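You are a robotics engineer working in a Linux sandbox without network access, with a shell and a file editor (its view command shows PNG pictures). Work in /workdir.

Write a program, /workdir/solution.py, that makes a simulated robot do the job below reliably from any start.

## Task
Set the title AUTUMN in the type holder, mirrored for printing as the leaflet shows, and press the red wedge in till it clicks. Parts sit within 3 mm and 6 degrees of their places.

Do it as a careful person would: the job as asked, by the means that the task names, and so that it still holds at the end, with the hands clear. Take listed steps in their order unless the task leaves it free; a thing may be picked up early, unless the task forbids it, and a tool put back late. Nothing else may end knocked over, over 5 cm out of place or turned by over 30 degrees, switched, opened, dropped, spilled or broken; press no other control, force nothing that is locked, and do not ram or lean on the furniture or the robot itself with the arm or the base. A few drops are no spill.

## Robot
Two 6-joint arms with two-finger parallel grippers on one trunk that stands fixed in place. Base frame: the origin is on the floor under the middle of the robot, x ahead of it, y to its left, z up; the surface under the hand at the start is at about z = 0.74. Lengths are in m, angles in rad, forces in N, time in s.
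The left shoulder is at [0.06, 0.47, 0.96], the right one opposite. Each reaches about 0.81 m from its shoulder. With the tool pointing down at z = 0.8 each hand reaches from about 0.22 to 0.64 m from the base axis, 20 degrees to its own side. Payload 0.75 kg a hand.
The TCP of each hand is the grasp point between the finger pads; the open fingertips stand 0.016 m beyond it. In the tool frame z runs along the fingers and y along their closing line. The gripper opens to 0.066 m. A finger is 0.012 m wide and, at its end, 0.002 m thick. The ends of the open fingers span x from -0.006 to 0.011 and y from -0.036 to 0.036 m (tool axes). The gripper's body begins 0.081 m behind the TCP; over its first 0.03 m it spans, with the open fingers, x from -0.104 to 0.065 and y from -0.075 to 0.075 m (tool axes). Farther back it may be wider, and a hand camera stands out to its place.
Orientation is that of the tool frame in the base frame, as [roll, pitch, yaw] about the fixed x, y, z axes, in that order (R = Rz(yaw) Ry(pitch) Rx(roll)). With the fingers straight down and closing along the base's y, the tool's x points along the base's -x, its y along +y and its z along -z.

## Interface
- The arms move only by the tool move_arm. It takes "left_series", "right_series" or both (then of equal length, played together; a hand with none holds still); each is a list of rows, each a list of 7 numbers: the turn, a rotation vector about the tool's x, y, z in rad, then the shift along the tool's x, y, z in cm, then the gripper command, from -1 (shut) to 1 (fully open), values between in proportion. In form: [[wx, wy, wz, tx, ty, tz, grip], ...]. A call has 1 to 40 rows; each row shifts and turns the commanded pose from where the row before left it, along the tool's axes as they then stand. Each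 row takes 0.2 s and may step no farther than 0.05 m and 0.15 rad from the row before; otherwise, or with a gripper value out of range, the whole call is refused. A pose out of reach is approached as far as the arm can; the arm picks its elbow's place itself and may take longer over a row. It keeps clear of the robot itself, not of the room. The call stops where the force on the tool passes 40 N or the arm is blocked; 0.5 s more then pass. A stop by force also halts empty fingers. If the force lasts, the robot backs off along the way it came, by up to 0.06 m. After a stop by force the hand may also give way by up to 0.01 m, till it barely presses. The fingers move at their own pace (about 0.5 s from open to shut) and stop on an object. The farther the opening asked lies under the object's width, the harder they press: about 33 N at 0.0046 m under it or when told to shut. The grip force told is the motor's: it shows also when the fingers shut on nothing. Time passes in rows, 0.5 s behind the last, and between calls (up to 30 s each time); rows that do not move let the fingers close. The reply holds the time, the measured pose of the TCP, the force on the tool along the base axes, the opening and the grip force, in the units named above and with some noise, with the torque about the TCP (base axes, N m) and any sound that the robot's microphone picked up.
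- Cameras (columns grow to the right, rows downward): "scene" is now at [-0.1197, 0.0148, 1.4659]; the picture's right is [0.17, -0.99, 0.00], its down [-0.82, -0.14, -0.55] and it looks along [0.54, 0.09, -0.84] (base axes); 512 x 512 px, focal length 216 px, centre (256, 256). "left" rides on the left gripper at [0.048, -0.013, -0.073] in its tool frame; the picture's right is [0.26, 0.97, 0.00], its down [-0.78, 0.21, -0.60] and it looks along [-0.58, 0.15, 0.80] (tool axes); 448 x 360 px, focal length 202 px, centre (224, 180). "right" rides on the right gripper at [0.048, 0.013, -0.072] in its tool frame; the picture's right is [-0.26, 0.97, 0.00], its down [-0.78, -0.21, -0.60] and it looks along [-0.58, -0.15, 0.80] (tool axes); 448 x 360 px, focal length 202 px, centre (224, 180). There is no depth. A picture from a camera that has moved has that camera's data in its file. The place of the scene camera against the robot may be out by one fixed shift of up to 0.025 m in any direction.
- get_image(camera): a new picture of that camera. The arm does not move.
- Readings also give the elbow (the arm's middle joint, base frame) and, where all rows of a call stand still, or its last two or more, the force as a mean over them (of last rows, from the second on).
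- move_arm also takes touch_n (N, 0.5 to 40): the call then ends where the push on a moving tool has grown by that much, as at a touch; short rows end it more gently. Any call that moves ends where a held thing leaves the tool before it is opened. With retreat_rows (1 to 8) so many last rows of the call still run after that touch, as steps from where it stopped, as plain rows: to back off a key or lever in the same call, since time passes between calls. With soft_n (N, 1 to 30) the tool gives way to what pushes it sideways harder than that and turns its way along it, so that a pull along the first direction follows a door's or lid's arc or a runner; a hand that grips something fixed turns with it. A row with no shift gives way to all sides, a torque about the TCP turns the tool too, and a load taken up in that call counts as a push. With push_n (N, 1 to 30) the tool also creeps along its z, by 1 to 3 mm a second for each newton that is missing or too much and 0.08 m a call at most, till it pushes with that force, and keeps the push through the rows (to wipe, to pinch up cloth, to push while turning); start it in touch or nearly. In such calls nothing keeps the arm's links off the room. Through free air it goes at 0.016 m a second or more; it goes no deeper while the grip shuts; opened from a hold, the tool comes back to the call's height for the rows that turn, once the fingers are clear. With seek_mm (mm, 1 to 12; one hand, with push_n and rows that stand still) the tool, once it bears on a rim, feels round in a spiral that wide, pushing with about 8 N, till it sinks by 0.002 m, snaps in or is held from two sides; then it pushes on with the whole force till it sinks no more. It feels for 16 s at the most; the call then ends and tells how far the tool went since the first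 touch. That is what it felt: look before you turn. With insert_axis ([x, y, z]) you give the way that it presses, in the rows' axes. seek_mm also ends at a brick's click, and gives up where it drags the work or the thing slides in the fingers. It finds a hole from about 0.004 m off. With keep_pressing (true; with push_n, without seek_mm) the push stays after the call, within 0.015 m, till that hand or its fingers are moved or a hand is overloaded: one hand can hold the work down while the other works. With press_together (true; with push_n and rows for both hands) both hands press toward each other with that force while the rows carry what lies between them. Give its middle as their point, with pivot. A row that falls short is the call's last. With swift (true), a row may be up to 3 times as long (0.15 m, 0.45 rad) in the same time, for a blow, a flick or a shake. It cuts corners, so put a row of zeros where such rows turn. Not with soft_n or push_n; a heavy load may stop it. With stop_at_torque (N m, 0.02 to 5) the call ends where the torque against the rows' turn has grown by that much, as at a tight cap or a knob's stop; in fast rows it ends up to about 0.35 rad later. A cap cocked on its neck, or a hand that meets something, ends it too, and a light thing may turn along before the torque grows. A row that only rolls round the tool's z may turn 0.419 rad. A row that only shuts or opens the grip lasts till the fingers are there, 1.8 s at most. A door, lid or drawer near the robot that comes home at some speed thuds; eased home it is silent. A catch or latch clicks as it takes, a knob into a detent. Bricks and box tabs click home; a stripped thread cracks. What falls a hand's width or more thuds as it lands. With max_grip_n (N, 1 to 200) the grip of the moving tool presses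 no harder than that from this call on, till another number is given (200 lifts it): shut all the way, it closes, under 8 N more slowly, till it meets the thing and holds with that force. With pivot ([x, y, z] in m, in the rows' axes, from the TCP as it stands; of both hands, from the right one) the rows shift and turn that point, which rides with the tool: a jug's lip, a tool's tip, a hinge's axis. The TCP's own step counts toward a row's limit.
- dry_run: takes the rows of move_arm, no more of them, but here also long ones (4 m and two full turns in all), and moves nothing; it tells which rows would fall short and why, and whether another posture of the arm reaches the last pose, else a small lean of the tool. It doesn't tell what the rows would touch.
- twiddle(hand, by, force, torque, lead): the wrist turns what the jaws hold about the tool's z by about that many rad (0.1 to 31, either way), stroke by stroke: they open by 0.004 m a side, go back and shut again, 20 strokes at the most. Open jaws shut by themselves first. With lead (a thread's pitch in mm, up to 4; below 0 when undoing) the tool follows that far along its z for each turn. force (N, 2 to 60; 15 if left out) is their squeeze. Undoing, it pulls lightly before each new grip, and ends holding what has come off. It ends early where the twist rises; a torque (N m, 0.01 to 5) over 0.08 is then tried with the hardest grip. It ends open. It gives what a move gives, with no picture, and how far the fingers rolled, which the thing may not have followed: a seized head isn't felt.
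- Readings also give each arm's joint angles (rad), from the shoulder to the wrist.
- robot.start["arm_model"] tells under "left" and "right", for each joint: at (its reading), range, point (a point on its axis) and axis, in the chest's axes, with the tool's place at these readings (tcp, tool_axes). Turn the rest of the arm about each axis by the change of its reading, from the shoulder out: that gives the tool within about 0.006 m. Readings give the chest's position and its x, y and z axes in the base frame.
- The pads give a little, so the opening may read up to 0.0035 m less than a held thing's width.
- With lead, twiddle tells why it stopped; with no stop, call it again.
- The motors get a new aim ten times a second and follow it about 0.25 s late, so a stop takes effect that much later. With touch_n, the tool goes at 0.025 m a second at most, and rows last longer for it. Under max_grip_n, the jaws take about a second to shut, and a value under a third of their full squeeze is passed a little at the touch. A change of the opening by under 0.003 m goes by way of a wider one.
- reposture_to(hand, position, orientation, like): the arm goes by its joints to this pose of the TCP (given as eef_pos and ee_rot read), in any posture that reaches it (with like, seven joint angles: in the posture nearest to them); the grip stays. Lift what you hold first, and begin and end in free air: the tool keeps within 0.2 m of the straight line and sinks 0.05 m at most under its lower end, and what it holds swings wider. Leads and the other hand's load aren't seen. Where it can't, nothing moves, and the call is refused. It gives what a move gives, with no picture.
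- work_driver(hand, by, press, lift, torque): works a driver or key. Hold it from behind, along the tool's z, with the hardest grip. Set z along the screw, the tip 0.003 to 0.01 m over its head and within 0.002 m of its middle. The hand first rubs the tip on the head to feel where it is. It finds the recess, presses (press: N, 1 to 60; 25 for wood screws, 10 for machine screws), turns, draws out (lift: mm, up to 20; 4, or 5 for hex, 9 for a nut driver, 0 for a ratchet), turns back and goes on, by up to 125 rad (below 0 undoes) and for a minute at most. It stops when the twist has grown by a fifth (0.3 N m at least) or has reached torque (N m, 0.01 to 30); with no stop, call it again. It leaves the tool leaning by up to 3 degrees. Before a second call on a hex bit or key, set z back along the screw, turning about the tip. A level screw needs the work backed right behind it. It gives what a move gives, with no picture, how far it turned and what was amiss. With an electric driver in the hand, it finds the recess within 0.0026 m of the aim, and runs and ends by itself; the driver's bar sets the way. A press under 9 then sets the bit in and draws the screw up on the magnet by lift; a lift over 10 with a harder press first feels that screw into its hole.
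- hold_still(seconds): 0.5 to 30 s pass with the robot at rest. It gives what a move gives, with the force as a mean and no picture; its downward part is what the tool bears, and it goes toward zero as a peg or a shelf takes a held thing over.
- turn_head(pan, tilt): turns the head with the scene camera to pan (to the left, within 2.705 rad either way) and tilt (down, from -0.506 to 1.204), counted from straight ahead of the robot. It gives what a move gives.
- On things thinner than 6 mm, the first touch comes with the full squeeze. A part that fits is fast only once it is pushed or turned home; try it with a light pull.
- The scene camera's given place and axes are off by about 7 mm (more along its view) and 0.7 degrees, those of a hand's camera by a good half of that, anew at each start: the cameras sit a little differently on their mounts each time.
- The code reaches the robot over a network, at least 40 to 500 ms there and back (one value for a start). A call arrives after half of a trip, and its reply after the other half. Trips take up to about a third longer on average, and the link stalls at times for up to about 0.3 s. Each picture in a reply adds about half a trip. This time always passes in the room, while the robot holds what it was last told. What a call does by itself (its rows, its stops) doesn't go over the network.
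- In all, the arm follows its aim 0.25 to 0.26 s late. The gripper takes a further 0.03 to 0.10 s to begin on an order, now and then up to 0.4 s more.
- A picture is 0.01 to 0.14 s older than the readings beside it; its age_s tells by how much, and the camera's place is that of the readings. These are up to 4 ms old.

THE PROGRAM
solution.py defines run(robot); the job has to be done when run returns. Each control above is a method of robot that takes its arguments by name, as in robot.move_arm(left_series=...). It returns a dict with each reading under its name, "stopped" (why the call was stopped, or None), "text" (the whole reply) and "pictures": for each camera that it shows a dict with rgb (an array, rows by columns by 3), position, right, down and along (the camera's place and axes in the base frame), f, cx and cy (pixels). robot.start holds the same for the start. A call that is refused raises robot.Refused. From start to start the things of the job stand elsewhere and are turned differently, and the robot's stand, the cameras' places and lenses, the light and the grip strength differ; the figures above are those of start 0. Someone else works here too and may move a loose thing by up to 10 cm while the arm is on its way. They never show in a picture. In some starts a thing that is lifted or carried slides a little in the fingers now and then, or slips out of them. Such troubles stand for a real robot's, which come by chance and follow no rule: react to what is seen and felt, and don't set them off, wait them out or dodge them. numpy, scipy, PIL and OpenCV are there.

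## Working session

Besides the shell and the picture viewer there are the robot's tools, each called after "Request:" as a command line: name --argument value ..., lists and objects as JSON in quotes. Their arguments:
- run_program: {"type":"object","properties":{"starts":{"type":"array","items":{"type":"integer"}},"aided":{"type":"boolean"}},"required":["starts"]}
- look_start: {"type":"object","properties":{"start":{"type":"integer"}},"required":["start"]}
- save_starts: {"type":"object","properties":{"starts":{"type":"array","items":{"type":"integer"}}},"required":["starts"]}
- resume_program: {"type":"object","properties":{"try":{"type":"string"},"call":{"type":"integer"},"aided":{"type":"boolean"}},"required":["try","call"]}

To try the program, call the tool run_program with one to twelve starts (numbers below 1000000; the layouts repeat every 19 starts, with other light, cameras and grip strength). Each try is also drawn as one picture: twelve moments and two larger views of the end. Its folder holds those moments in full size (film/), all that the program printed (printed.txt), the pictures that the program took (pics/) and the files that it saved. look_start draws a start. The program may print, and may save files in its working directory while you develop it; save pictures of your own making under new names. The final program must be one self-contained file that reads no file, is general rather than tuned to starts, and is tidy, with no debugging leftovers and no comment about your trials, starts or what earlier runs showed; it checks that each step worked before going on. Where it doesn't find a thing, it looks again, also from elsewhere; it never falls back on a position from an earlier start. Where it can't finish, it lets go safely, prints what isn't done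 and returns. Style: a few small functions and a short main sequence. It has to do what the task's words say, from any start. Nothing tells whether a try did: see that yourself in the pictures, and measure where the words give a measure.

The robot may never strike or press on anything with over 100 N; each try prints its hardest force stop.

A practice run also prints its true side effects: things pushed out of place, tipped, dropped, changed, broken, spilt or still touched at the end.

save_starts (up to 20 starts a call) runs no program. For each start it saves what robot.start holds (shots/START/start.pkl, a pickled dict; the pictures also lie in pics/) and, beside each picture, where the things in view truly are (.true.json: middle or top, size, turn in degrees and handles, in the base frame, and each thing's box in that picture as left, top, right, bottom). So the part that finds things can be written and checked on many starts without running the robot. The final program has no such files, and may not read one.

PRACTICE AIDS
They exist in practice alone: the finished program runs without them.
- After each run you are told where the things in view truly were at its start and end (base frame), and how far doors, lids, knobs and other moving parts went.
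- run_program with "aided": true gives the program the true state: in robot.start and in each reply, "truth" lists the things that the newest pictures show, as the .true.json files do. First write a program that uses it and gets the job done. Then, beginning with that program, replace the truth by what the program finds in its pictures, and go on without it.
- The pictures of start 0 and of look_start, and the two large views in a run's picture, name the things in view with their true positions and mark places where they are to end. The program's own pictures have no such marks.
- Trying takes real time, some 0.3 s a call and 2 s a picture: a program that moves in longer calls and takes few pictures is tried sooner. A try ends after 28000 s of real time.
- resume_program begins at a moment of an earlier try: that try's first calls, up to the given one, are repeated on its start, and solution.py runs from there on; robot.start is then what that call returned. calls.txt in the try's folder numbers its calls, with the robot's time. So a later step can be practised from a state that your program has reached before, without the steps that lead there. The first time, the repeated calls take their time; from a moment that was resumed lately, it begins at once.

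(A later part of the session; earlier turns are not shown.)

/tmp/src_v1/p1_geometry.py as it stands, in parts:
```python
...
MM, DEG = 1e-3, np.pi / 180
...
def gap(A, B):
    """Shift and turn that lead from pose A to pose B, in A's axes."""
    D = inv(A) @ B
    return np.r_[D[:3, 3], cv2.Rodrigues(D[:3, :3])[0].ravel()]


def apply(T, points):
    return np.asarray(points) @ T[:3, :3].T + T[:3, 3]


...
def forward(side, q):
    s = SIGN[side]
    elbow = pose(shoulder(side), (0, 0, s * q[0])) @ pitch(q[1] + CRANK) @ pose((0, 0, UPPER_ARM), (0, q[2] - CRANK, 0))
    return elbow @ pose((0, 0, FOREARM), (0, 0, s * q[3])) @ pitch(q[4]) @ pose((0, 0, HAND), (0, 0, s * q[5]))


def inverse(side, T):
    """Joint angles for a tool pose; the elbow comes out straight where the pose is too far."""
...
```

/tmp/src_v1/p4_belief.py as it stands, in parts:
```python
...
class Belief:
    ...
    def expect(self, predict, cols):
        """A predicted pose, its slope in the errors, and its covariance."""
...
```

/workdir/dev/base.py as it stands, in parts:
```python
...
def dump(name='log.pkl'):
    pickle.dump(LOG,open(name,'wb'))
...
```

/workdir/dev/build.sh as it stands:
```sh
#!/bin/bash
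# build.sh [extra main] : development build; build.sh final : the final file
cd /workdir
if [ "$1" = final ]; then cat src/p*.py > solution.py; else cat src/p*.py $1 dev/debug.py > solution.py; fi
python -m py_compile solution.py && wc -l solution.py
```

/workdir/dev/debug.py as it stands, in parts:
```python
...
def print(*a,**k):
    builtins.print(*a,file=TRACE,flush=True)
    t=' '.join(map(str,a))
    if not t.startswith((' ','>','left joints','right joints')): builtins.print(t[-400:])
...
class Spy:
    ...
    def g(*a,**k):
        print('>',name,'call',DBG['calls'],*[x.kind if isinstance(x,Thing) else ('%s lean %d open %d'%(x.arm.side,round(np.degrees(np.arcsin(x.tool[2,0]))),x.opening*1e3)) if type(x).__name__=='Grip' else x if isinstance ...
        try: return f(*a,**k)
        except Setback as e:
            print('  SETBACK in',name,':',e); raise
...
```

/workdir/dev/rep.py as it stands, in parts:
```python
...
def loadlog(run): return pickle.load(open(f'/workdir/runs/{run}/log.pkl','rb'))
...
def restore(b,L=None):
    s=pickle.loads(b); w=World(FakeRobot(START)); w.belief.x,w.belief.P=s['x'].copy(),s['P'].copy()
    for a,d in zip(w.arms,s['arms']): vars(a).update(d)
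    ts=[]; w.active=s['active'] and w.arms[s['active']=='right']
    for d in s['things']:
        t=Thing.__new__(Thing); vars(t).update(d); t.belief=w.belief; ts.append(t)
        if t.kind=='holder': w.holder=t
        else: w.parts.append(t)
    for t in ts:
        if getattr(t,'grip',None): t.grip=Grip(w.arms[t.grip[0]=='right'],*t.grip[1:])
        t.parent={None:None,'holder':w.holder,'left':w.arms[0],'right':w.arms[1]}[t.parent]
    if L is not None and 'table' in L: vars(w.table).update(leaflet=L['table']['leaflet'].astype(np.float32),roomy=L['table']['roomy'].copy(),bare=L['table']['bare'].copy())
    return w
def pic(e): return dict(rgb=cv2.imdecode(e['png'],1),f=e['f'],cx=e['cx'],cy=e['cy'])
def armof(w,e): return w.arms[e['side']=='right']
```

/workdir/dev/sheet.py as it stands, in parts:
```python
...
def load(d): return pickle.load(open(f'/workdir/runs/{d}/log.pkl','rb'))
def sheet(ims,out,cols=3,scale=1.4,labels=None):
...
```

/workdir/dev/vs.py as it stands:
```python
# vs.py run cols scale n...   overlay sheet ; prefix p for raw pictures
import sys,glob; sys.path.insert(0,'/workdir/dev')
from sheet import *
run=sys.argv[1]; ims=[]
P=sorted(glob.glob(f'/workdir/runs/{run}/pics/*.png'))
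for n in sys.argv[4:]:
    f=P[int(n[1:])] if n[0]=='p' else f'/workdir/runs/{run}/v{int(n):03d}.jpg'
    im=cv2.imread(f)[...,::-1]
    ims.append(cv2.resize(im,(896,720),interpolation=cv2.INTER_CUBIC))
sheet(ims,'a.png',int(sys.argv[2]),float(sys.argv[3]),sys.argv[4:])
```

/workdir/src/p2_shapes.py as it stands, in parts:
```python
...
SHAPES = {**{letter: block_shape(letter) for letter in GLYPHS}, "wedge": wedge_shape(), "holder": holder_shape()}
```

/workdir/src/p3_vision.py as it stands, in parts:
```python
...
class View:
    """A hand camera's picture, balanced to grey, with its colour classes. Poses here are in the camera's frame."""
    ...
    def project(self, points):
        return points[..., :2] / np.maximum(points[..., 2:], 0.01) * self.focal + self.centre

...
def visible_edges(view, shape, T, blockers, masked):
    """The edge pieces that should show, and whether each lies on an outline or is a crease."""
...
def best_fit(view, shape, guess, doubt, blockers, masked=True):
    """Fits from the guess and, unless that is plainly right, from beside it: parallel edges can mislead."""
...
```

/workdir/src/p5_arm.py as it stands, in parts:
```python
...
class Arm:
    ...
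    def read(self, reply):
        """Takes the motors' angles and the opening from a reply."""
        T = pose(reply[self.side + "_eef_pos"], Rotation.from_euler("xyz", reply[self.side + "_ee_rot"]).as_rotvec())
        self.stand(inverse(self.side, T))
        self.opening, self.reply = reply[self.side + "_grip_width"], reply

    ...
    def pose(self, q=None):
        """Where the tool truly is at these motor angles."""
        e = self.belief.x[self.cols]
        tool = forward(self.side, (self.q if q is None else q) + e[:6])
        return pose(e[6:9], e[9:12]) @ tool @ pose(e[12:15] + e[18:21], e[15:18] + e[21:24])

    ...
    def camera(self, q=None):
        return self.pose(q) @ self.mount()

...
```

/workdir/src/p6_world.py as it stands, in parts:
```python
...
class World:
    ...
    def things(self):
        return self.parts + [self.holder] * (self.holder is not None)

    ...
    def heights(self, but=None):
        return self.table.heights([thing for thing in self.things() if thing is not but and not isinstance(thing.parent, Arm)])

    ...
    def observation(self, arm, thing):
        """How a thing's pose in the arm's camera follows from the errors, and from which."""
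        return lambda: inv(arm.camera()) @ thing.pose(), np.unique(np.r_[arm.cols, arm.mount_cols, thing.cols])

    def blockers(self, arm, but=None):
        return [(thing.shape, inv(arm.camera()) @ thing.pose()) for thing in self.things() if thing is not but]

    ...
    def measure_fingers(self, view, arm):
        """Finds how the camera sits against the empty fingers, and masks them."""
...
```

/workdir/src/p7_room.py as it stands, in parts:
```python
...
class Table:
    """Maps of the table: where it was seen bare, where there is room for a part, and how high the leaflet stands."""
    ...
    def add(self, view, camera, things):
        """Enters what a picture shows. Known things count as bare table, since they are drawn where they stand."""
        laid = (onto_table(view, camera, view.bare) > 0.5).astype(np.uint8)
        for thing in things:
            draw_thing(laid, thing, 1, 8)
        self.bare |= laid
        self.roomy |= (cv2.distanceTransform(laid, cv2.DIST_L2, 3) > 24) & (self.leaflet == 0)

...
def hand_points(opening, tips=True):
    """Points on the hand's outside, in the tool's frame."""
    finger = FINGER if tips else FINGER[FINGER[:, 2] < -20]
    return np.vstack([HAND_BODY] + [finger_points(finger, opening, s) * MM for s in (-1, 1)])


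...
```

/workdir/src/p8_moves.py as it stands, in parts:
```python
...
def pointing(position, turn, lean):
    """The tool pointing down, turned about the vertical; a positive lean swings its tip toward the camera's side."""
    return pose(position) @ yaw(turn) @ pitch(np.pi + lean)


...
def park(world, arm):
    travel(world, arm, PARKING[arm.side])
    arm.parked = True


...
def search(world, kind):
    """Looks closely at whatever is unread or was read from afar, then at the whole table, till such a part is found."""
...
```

View /workdir/pics/a.png

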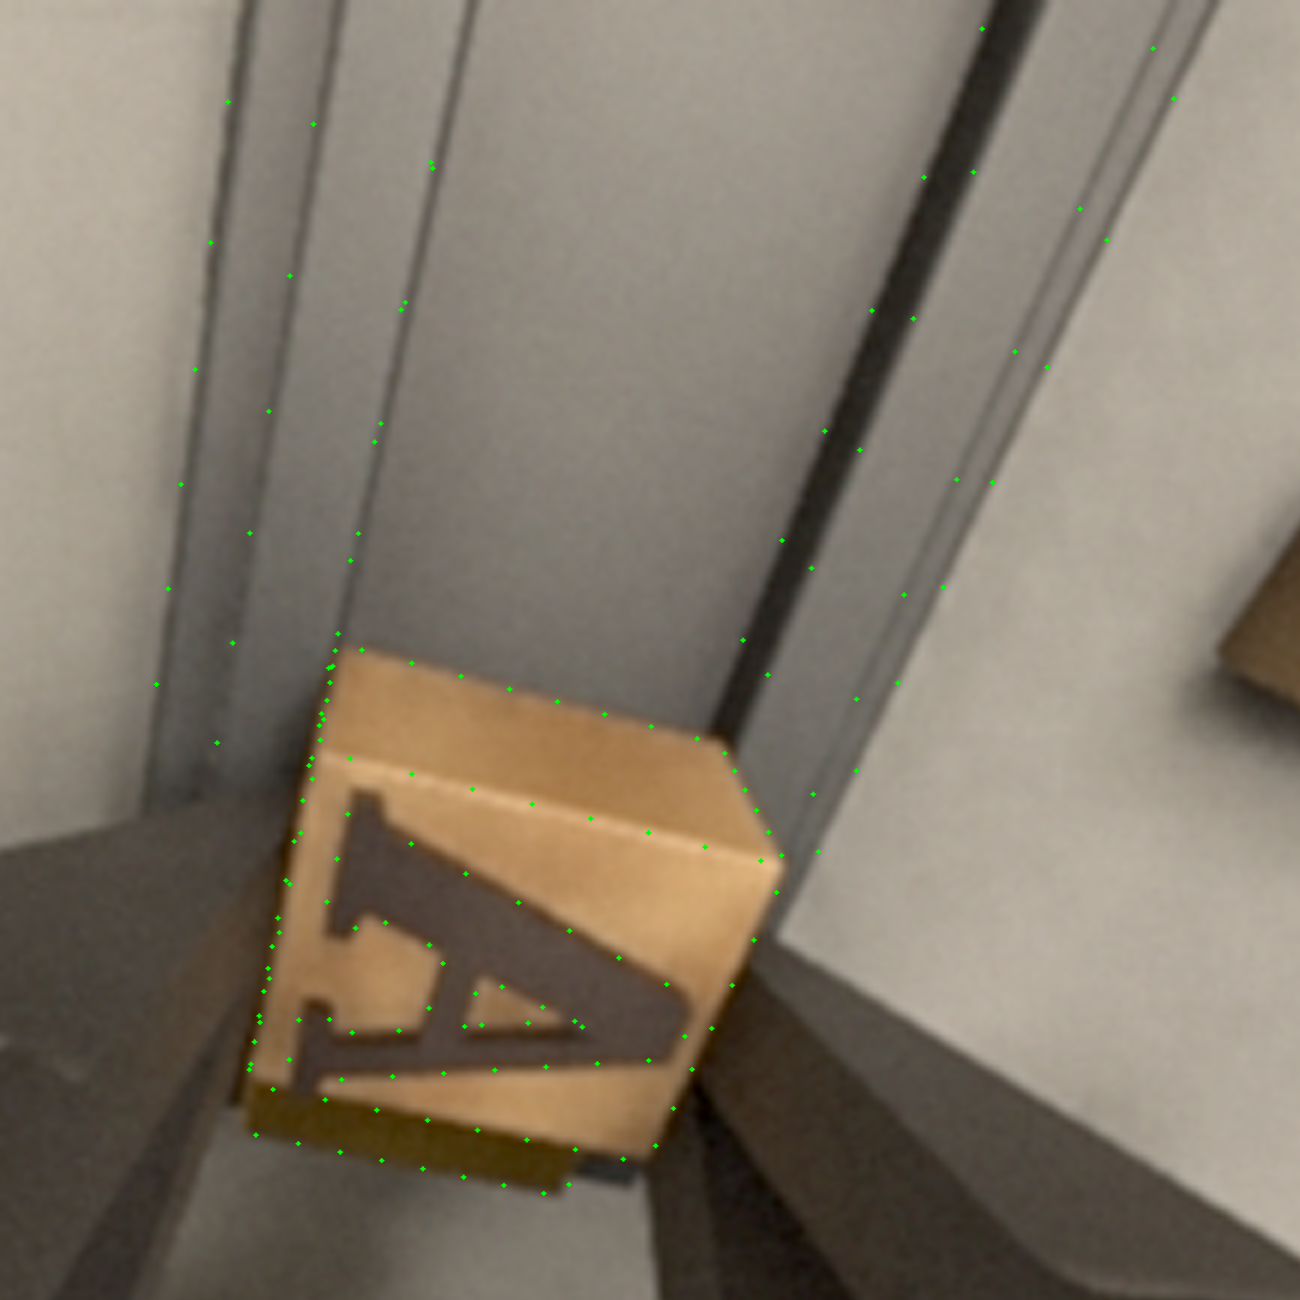

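```bash
cd /workdir; grep -n '^>\|SETBACK\|!!' runs/015_start12/trace.txt | cut -c1-120 | tr '\n' ';' | sed 's/ call / /g; s/  */ /g'; echo; grep -B9 -A3 "robot's body" runs/015_start12/trace.txt | cut -c1-220; grep -B4 "SETBACK in pick" runs/015_start12/trace.txt | cut -c1-220
```

```text
1:> survey 0 ;16:> plan 14 ;17:> pick 14 A left lean -20 open 46;27:> set_block 21 A ;49:> plan 39 ;50:> pick 39 U right lean 0 open 46;63:> put_down 49 U [ 0.365 -0.01 0.74 ];74:> plan 58 ;75:> pick 58 U left lean 10 open 46;85:> set_block 66 U ;109:> plan 86 ;110:> pick 86 T left lean 0 open 46;122:> set_block 95 T ;184:> plan 146 ;185:> pick 146 U left lean 20 open 46;192:!! 153 ["left hand out of reach, approached as far as the arm can: row 1 (row 1: the arm would meet the robot's;193: SETBACK in pick : the left arm was stopped: out of reach;195:> recover 153 ;197:> survey 154 ;211:> plan 168 ;212:> pick 168 U left lean 20 open 46;216: SETBACK in pick : the U isn't where it was;218:> recover 172 ;220:> survey 173 ;234:> plan 186 ;235:> pick 186 U left lean 0 open 46;248:> set_block 197 U ;274:> plan 219 ;275:> pick 219 M right lean 0 open 46;285:> put_down 226 M [ 0.35 -0.01 0.74];295:> plan 234 ;296:> pick 234 M left lean 0 open 46;309:> set_block 245 M ;332:> plan 263 ;333:> pick 263 N left lean 0 open 46;343:> set_block 270 N ;368:> plan 290 ;369:> pick 290 wedge left lean 10 open 30;380: SETBACK in pick : the wedge isn't where it was;382:> recover 298 ;384:> survey 299 ;398:> plan 312 ;399: SETBACK in plan : no hand can take the wedge;401:> recover 312 ;403:> survey 313 ;417:> plan 326 ;418:> pick 326 wedge left lean -10 open 46;429:> set_wedge 334 wedge ;451:!! 351 ['heard: snap'];460:!! 357 ['heard: pop'];
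  look 30 call 146 l 0.2s W-0.40/10 A+0.75/60 V+0.93/58 T+0.88/51 N-0.59/85 U+0.94/49 holder+0.86/159 jump [0.1 -0.0 -0.2 -0.1 -0.1 -0.0]
> plan call 146   
> pick call 146  U left lean 20 open 46
      follow ask [  487.3  -103.5   271.9  -264.8  -454.6 -4560.6] miss [  4.4 -11.2   2.8 -11.5  -1.8   0.1] play [-2 12  4 -1 -2  2]
  look 31 call 149 l 0.8s U+1.00/64 jump [-0.5 2.3 -0.2 -0.3 -0.0 -0.1]
      follow ask [-11.3  19.6  23.4  12.  -36.    0. ] miss [ 5.   2.5 -3.8 -4.8  3.   5.7] play [-2 12  3  1 -2 -4]
    settle 1  from [0.5 -5.1 19.1 0.3 -0.9 -0.3] to [-1.3 -1.6 -0.1 0.2 -0.1 0.0] F [-0.9, -1.1, 2.2]
      follow ask [ -5.3  34.5   0.    0.  -33.7   3.7] miss [-16.1  -5.6   4.   12.9   1.3  -3.9] play [ -2  12   0 -11  -2   5]
      follow ask [ 15.2   3.8   0.  -10.6  -7.2   0. ] miss [-13.8  -3.3  -0.7   2.5   0.8  -0. ] play [16 15  0 -2 -2  5]
!! call 153 ["left hand out of reach, approached as far as the arm can: row 1 (row 1: the arm would meet the robot's body; short by 0.004 m and 0.0 rad)"]
  SETBACK in pick : the left arm was stopped: out of reach
the left arm was stopped: out of reach
> recover call 153 
    settle 1  from [0.5 -5.1 19.1 0.3 -0.9 -0.3] to [-1.3 -1.6 -0.1 0.2 -0.1 0.0] F [-0.9, -1.1, 2.2]
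      follow ask [ -5.3  34.5   0.    0.  -33.7   3.7] miss [-16.1  -5.6   4.   12.9   1.3  -3.9] play [ -2  12   0 -11  -2   5]
      follow ask [ 15.2   3.8   0.  -10.6  -7.2   0. ] miss [-13.8  -3.3  -0.7   2.5   0.8  -0. ] play [16 15  0 -2 -2  5]
!! call 153 ["left hand out of reach, approached as far as the arm can: row 1 (row 1: the arm would meet the robot's body; short by 0.004 m and 0.0 rad)"]
  SETBACK in pick : the left arm was stopped: out of reach
--
> pick call 168  U left lean 20 open 46
      follow ask [-478.6 -673.8  739.8  311.   193.  -422.5] miss [ -3.3 -14.6   1.8   7.9  -5.8  -2.2] play [ -2 -12   4   1   2  -2]
      follow ask [  701.4  1307.5 -1353.8  -251.8  -194.7 -2885.1] miss [ -8.2  27.7 -13.5  -5.5  10.6  -4.3] play [ 2 12 -4 -2 -2 -1]
  look 38 call 172 l 0.9s  jump [0.0 0.0 0.0 0.0 0.0 0.0]
  SETBACK in pick : the U isn't where it was
--
      follow ask [ 0.   0.   7.9  2.4  0.  -7. ] miss [ 0.3  3.2 -5.2 -6.1 -2.3 10.5] play [  0   9  10   8   1 -12]
      follow ask [  0.    0.    0.    7.9   9.4 -12. ] miss [ 0.2  0.8  3.6  4.  -8.1 -8. ] play [-1  8  7  2 10 -2]
    settle 3  from [0.4 0.4 19.4 0.1 -0.2 -0.3] to [0.2 1.0 -1.2 0.3 -0.4 -0.2] F [2.1, -1.5, -0.6]
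  look 67 call 298 l 0.6s wedge-0.46/35 jump [0.0 0.0 0.0 0.0 0.0 0.0]
  SETBACK in pick : the wedge isn't where it was
```

```bash
cd /workdir; python dev/vs.py 015_start12 3 0.7 31 38 45 66 67 83; python - <<'E'
exec(open('/workdir/dev/rep.py').read())
L=loadlog('015_start12')
for n in (31,38,66,67):
    e=L['log'][n]; w=restore(e['before']); a=armof(w,e); print(n,a.pose()[:3,3],a.q,[(x['name'][:9],x['centre'],x['yaw']) for x in e['truth'] if 'letter-u' in x['name'] or 'wedge' in x['name']])
E
```

```text
31 [ 0.304 -0.095  0.807] [ 1.254  0.974  0.896 -0.336  1.064 -2.349] [('letter-u ', [0.303, -0.101, 0.752], -32.0), ('letter-u ', [0.476, 0.052, 0.766], -95.0), ('locking w', [0.336, 0.278, 0.75], 147.0)]
38 [ 0.31  -0.086  0.786] [ 1.235  1.007  0.893 -0.319  1.063 -2.364] [('letter-u ', [0.296, -0.042, 0.752], -30.0), ('letter-u ', [0.476, 0.052, 0.766], -95.0), ('locking w', [0.336, 0.278, 0.75], 147.0)]
66 [0.346 0.285 0.805] [ 0.71   0.318  2.113 -0.308  0.792 -1.251] [('letter-u ', [0.48, 0.096, 0.766], -95.0), ('letter-u ', [0.477, 0.052, 0.766], -95.0), ('locking w', [0.336, 0.278, 0.75], 147.0)]
67 [0.342 0.285 0.767] [ 0.717  0.431  2.107 -0.334  0.712 -1.216] [('letter-u ', [0.48, 0.096, 0.766], -95.0), ('letter-u ', [0.477, 0.052, 0.766], -95.0), ('locking w', [0.336, 0.278, 0.75], 147.0)]
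```

View /workdir/pics/a.png

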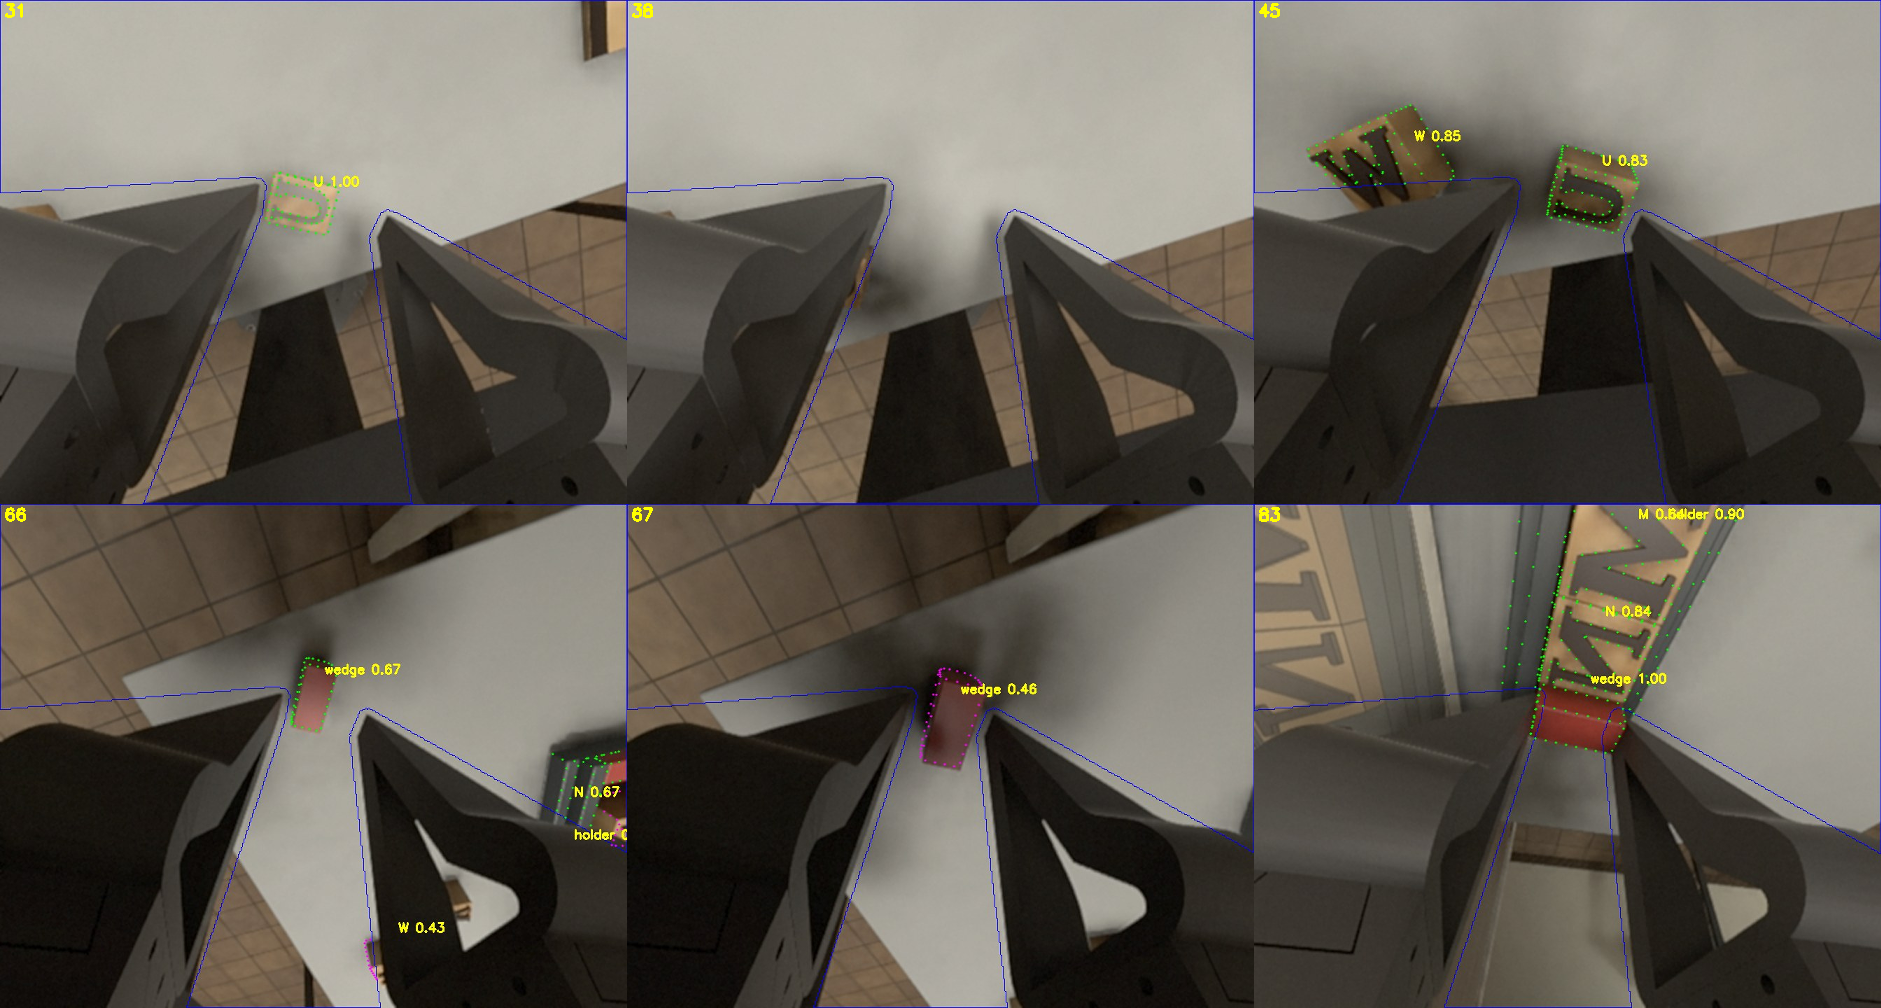

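```bash
cd /workdir; cat > dev/m4.py <<'E'
def run(robot):
    import pickle,re
    world=World(robot); arm=world.arms[0]; park(world,world.arms[1]); out=[]
    T0=pointing((0.40,0.15,0.86),0,0); q=inverse('left',T0)
    robot.reposture_to(hand='left',position=[0.40,0.15,0.86],orientation=Rotation.from_matrix(T0[:3,:3]).as_euler('xyz').tolist(),like=np.insert(q,2,0).tolist())
    n=0
    for y,z in ((0.15,0.755),(-0.05,0.755),(0.3,0.755),(0.15,0.82),(0.15,0.9),(0.15,0.96)):
      for turn,lean in ((0,0),(45,0),(90,0),(135,0),(180,0),(-135,0),(-90,0),(0,20),(0,-20),(180,20),(180,-20),(90,-20),(-90,20)):
        T=pointing((0.38,y,z),turn*DEG,lean*DEG); qs=np.linspace(q,inverse('left',T),9); Ts=[forward('left',x) for x in qs]
        Ts+=[pose((-0.008*k,0,0))@Ts[-1] for k in range(1,31)]
        rows=[]
        for A,B in zip(Ts,Ts[1:]): g=gap(A,B); rows.append([*g[3:].tolist(),*(100*g[:3]).tolist(),0.4])
        try: r=robot.dry_run(left_series=rows)
        except robot.Refused as e: r=dict(text=str(e))
        out.append((y,z,turn,lean,Ts,r['text']))
    pickle.dump(out,open('dry.pkl','wb'))
E
dev/build.sh dev/m4.py; cat > dev/t15.py <<'E'
exec(open('/workdir/dev/rep.py').read())
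# t15 run n0 n1 : rebuild the table map from looks n0..n1
L=loadlog(sys.argv[1]); a,b=map(int,sys.argv[2:4]); tb=Table(); tb.leaflet=L['table']['leaflet'].astype(np.float32)
w=restore(L['log'][b+1]['before'] if b+1<len(L['log']) else L['end']); w.table=tb
for n in range(a,b+1):
    e=L['log'][n]; u=restore(e['before']); arm=armof(u,e); v=View(pic(e)); u.measure_fingers(v,arm)
    tb.add(v,arm.camera(),[t for t in w.things() if not isinstance(t.parent,Arm)])
m=np.dstack([np.clip(w.heights()*3000,0,255),tb.roomy*60+tb.bare*40,np.clip(w.heights()*3000,0,255)]).astype(np.uint8)
cv2.imwrite('/workdir/pics/a.png',np.ascontiguousarray(m[200:1200,150:750].transpose(1,0,2)[::-1,::-1]))
E
python dev/t15.py 015_start12 68 73
```

```text
1292 solution.py
```

Request:
run_program --starts '[6]' --aided true

```text
start 6: the program ran to its end; ended at 15 s after 80 calls; force stops 0; side effects: none; picture: runs/016_start6/film.png
truly, at the start (base frame, m): type holder middle [0.444, 0.094, 0.753], turned -88.0 degrees; letter-a type block middle [0.341, 0.198, 0.752], turned 145.0 degrees; letter-u type block middle [0.329, 0.0, 0.752], turned 156.0 degrees; letter-t type block middle [0.424, -0.117, 0.752], turned 152.0 degrees; letter-u type block middle [0.499, 0.29, 0.752], turned 112.0 degrees; letter-m type block middle [0.351, -0.097, 0.752], turned 115.0 degrees; letter-n type block middle [0.37, 0.253, 0.752], turned 33.0 degrees; locking wedge middle [0.43, 0.243, 0.75], turned -152.0 degrees; letter-w type block middle [0.326, 0.083, 0.752], turned -86.0 degrees; stove pillar middle [0.346, -0.231, 0.773], turned -90.0 degrees; letter-v type block middle [0.381, 0.145, 0.752], turned -95.0 degrees; stove pillar middle [0.346, -0.277, 0.773],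 turned -90.0 degrees; type leaflet middle [0.627, 0.046, 0.873], turned -90.0 degrees; door lever middle [0.606, 0.562, 1.021], turned to -0.0 degrees (shut 0.0, open 40.0); pillar rack middle [0.346, -0.3, 0.746], turned -90.0 degrees; stove pillar middle [0.346, -0.323, 0.773], turned -90.0 degrees
truly, at the end (base frame, m): type holder middle [0.444, 0.094, 0.753], turned -88.0 degrees; letter-a type block middle [0.341, 0.198, 0.752], turned 145.0 degrees; letter-u type block middle [0.329, 0.0, 0.752], turned 156.0 degrees; letter-t type block middle [0.424, -0.117, 0.752], turned 152.0 degrees; letter-u type block middle [0.499, 0.29, 0.752], turned 112.0 degrees; letter-m type block middle [0.351, -0.097, 0.752], turned 115.0 degrees; letter-n type block middle [0.37, 0.253, 0.752], turned 33.0 degrees; locking wedge middle [0.43, 0.243, 0.75], turned -152.0 degrees; letter-v type block middle [0.381, 0.145, 0.752], turned -95.0 degrees; letter-w type block middle [0.326, 0.083, 0.752], turned -86.0 degrees; seal handle middle [0.346, -0.369, 0.777], turned -90.0 degrees; stove pillar middle [0.346, -0.323, 0.773], turned -90.0 degrees; stove pillar middle [0.346, -0.277, 0.773], turned -90.0 degrees; pillar rack middle [0.346, -0.3, 0.746], turned -90.0 degrees; stove pillar middle [0.346, -0.231, 0.773], turned -90.0 degrees; type leaflet middle [0.627, 0.046, 0.873], turned -90.0 degrees
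truly, parts that move: door lever turns from 0 (shut) to 40 (open) degrees: -0 at the start, -0 to -0 on the way, -0 at the end
(row 32: the arm would meet the robot's body; short by 0.005 m and 0.0 rad; no clear posture reaches the last pose from here)"]
!! call 50 ["left hand would fall short: row 31, 32, 33, 34, 35, 36, 37, 38 (row 31: the arm would meet the robot's body; short by 0.004 m and 0.0 rad; no clear posture reaches the last pose from here)"]
!! call 51 ["left hand would fall short: row 31, 32, 33, 34, 35, 36, 37, 38 (row 31: the arm would meet the robot's body; short by 0.005 m and 0.0 rad; no clear posture reaches the last pose from here)"]
!! call 52 ["left hand would fall short: row 33, 34, 35, 36, 37, 38 (row 33: the arm would meet the robot's body; short by 0.007 m and 0.0 rad; no clear posture reaches the last pose from here)"]
!! call 53 ["left hand would fall short: row 28, 29, 30, 31, 32, 33, 34, 35, 36, 37, 38 (row 28: the arm would meet the robot's body; short by 0.009 m and 0.0 rad; no clear posture reaches the last pose from her
!! call 54 ["left hand would fall short: row 28, 29, 30, 31, 32, 33, 34, 35, 36, 37, 38 (row 28: the arm would meet the robot's body; short by 0.008 m and 0.0 rad; no clear posture reaches the last pose from her
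!! call 55 ['every row is in reach']
!! call 56 ['every row is in reach']
!! call 57 ['every row is in reach']
!! call 58 ['left hand would fall short: row 8, 9, 10, 11, 12, 13, 14, 15, 16, 17, 18, 19, 20, 21, 22, 23, 24, 25, 26, 27, 28, 29, 30, 31, 32, 33, 34, 35, 36, 37, 38 (row 8: joint 6 at its end (1 is at the shoul
!! call 59 ['every row is in reach']
!! call 60 ['every row is in reach']
!! call 61 ['every row is in reach']
!! call 62 ['every row is in reach']
!! call 63 ['every row is in reach']
!! call 64 ['every row is in reach']
!! call 65 ['every row is in reach']
!! call 66 ['every row is in reach']
!! call 67 ['every row is in reach']
!! call 68 ['every row is in reach']
!! call 69 ['every row is in reach']
!! call 70 ['every row is in reach']
!! call 71 ['left hand would fall short: row 8, 9, 10, 11, 12, 13, 14, 15, 16, 17, 18, 19, 20, 21, 22, 23, 24, 25, 26, 27, 28, 29, 30, 31, 32, 33, 34, 35, 36, 37, 38 (row 8: joint 6 at its end (1 is at the shoul
!! call 72 ['every row is in reach']
!! call 73 ['every row is in reach']
!! call 74 ['every row is in reach']
!! call 75 ['every row is in reach']
!! call 76 ['every row is in reach']
!! call 77 ['every row is in reach']
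!! call 78 ['every row is in reach']
!! call 79 ['every row is in reach']
!! call 80 ['every row is in reach']
done: calls 80 looks 0 real 36s
```

View /workdir/pics/a.png

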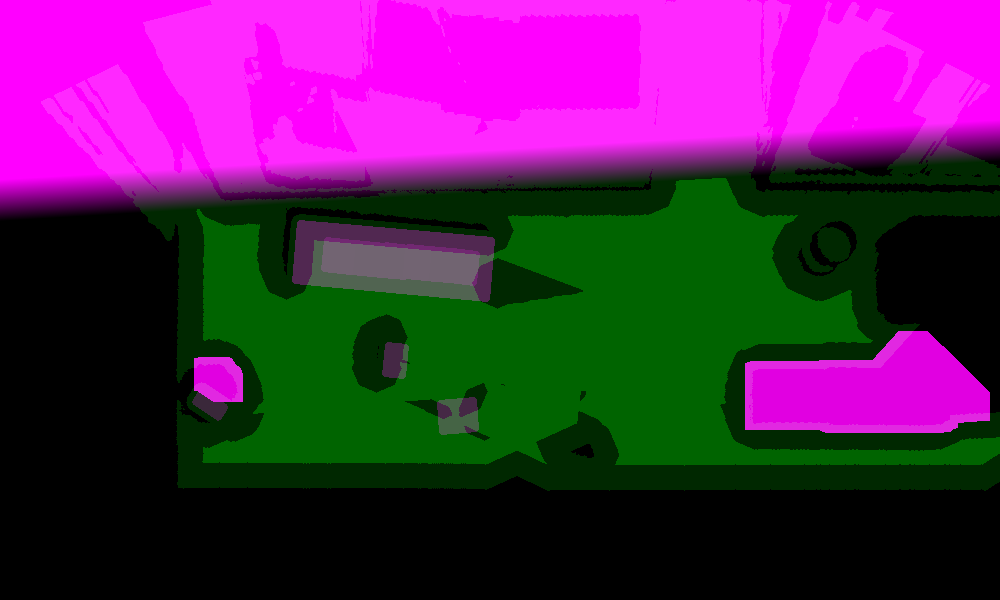

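```bash
cd /workdir; python - <<'E'
exec(open('/workdir/dev/rep.py').read())
import re
for y,z,turn,lean,Ts,t in pickle.load(open('runs/016_start6/dry.pkl','rb')):
    m=re.search(r"\(row (\d+): ([^;]*); short by ([\d.]+)",t)
    if not m: continue
    if 'body' not in m[2]: continue
    T=pose((float(m[3]),0,0))@Ts[int(m[1])]
    P=apply(T,hand_points(0.046)); o=[P[P[:,2]<h,0].min() if (P[:,2]<h).any() else 9 for h in (0.84,0.87,0.9,0.93,0.96)]
    if z<0.76 and y!=0.15 and lean: continue
    print(y,z,turn,lean,'row',m[1],'tcp x %.3f'%T[0,3],np.array(o))
E
```

```text
0.15 0.755 0 0 row 26 tcp x 0.240 [0.172 0.172 0.172 0.172 0.172]
0.15 0.755 45 0 row 26 tcp x 0.243 [0.169 0.169 0.169 0.169 0.169]
0.15 0.755 90 0 row 25 tcp x 0.254 [0.179 0.179 0.179 0.179 0.179]
0.15 0.755 180 0 row 31 tcp x 0.206 [0.141 0.102 0.102 0.102 0.102]
0.15 0.755 -135 0 row 26 tcp x 0.245 [0.171 0.154 0.154 0.154 0.154]
0.15 0.755 -90 0 row 25 tcp x 0.254 [0.179 0.179 0.179 0.179 0.179]
0.15 0.755 0 20 row 33 tcp x 0.188 [0.17  0.148 0.148 0.148 0.148]
0.15 0.755 0 -20 row 23 tcp x 0.267 [0.165 0.165 0.165 0.161 0.161]
0.15 0.755 180 20 row 16 tcp x 0.326 [0.189 0.189 0.189 0.189 0.189]
0.15 0.755 180 -20 row 33 tcp x 0.186 [0.177 0.153 0.12  0.12  0.12 ]
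0.15 0.755 90 -20 row 25 tcp x 0.254 [0.179 0.179 0.179 0.179 0.179]
0.15 0.755 -90 20 row 25 tcp x 0.254 [0.179 0.179 0.179 0.179 0.179]
0.3 0.755 0 0 row 26 tcp x 0.240 [0.172 0.172 0.172 0.172 0.172]
0.3 0.755 45 0 row 26 tcp x 0.243 [0.169 0.169 0.169 0.169 0.169]
0.3 0.755 90 0 row 25 tcp x 0.254 [0.179 0.179 0.179 0.179 0.179]
0.3 0.755 135 0 row 26 tcp x 0.245 [0.171 0.154 0.154 0.154 0.154]
0.3 0.755 180 0 row 31 tcp x 0.206 [0.141 0.102 0.102 0.102 0.102]
0.3 0.755 -135 0 row 26 tcp x 0.244 [0.17  0.153 0.153 0.153 0.153]
0.3 0.755 -90 0 row 25 tcp x 0.254 [0.179 0.179 0.179 0.179 0.179]
0.15 0.82 0 0 row 32 tcp x 0.193 [0.18  0.176 0.125 0.125 0.125]
0.15 0.82 45 0 row 28 tcp x 0.224 [0.188 0.178 0.155 0.15  0.15 ]
0.15 0.82 90 0 row 28 tcp x 0.226 [0.188 0.178 0.163 0.151 0.151]
0.15 0.82 180 0 row 32 tcp x 0.192 [0.179 0.173 0.164 0.088 0.088]
0.15 0.82 -135 0 row 29 tcp x 0.222 [0.186 0.175 0.158 0.131 0.131]
0.15 0.82 -90 0 row 28 tcp x 0.226 [0.188 0.178 0.163 0.151 0.151]
0.15 0.82 0 20 row 32 tcp x 0.193 [0.18  0.18  0.18  0.153 0.153]
0.15 0.82 0 -20 row 31 tcp x 0.200 [0.184 0.112 0.112 0.098 0.098]
0.15 0.82 180 20 row 31 tcp x 0.201 [0.185 0.156 0.064 0.064 0.064]
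0.15 0.82 180 -20 row 33 tcp x 0.187 [0.178 0.178 0.178 0.154 0.121]
0.15 0.82 90 -20 row 28 tcp x 0.229 [0.191 0.166 0.154 0.154 0.154]
0.15 0.82 -90 20 row 28 tcp x 0.228 [0.19  0.165 0.153 0.153 0.153]
```

```bash
cd /workdir; cat > dev/ed.py <<'E'
def sub(f,a,b):
    f='/workdir/src/'+[x for x in __import__('os').listdir('/workdir/src') if x.startswith(f)][0] if f[0]=='p' else f
    s=open(f).read(); assert s.count(a)>=1,(f,a); open(f,'w').write(s.replace(a,b))
def cut(f,a,b,new):
    f='/workdir/src/'+[x for x in __import__('os').listdir('/workdir/src') if x.startswith(f)][0] if f[0]=='p' else f
    s=open(f).read(); i=s.index(a); j=s.index(b,i) if b else len(s); open(f,'w').write(s[:i]+new+s[j:])
E
cat > dev/t16.py <<'E'
exec(open('/workdir/dev/rep.py').read())
# wedge matching under variants
cases=[]
for run in ('009_start0','009_start1','009_start17','010_start1','010_start6','010_start12','015_start1','015_start6','015_start12'):
    L=loadlog(run)
    for e in L['log']:
        w=restore(e['before']); arm=armof(w,e)
        for t in w.parts:
            if t.kind!='wedge': continue
            g,_,d=w.belief.expect(*w.observation(arm,t))
            if norm(g[:3,3])>0.17 or g[2,3]<0.04: continue
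            v=View(pic(e)); w.measure_fingers(v,arm); b=w.blockers(arm,t); f=best_fit(v,t.shape,g,d,b,t.parent is not arm)
            if f.count>15: cases.append((run,e['n'],v,g,d,b,t.parent is not arm,pic(e)['rgb'],f))
print(len(cases))
pickle.dump(cases,open('/tmp/wedge.pkl','wb'))
m=np.array([c[-1].matched for c in cases]); print(np.sort(m).round(2)[::3]); ims=[]
for c in sorted(cases,key=lambda c:c[-1].matched)[:12]:
    run,n,v,g,d,b,mk,rgb,f=c; s=6; o=cv2.resize((255*(rgb/255.)**0.6).astype(np.uint8),None,fx=s,fy=s,interpolation=cv2.INTER_CUBIC)
    ed,ol=visible_edges(v,SHAPES['wedge'],f.pose,b,mk)
    for p,k in zip(v.project(apply(f.pose,ed[:,:2].mean(1))),ol): cv2.circle(o,tuple(int(x) for x in ((p+.5)*s-.5)*16),32,(0,255,0) if k else (0,0,255),-1,cv2.LINE_AA,4)
    x,y=(v.project(apply(f.pose,(0,0,0.01)))*s).astype(int); o=np.pad(o,((300,300),(300,300),(0,0))); x,y=np.clip(x,0,2600),np.clip(y,0,2100); ims.append((o[y:y+600,x:x+600],'%s %d %.2f'%(run,n,f.matched)))
sheet([i[0] for i in ims],'a.png',4,0.75,[i[1] for i in ims])
E
python dev/t16.py
```

```text
Traceback (most recent call last):
  File "/workdir/dev/t16.py", line 7, in <module>
    w=restore(e['before']); arm=armof(w,e)
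  File "<string>", line 9, in restore
KeyError: 'active'
```

View /workdir/pics/a.png

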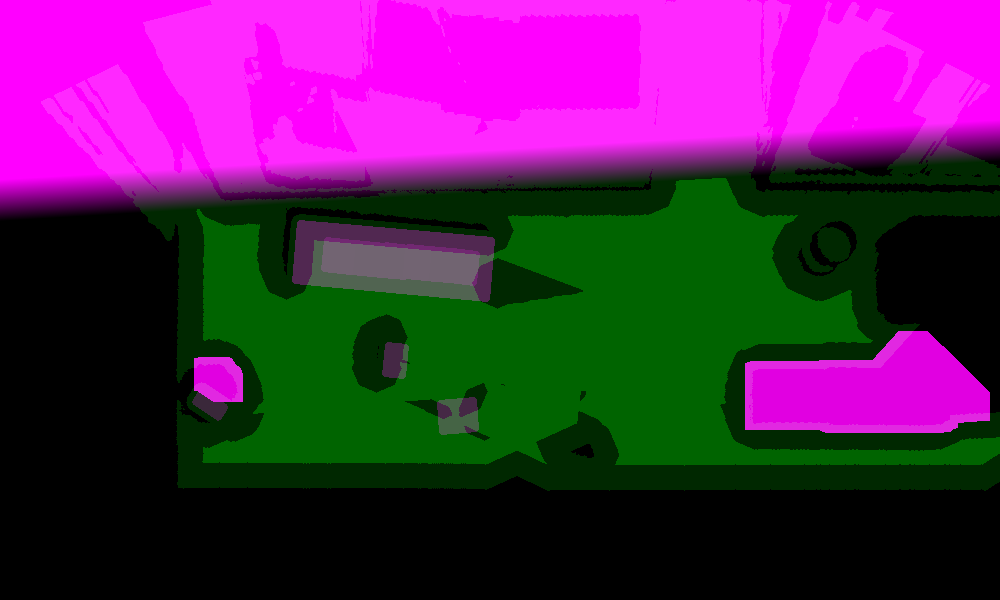

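```bash
cd /workdir; sed -i "s/w.active=s\['active'\] and/w.active=s.get('active') and/" dev/rep.py; python dev/t16.py
```

```text
39
[0.46 0.62 0.67 0.68 0.72 0.74 0.81 0.84 0.88 0.9  0.91 0.95 1.  ]
```

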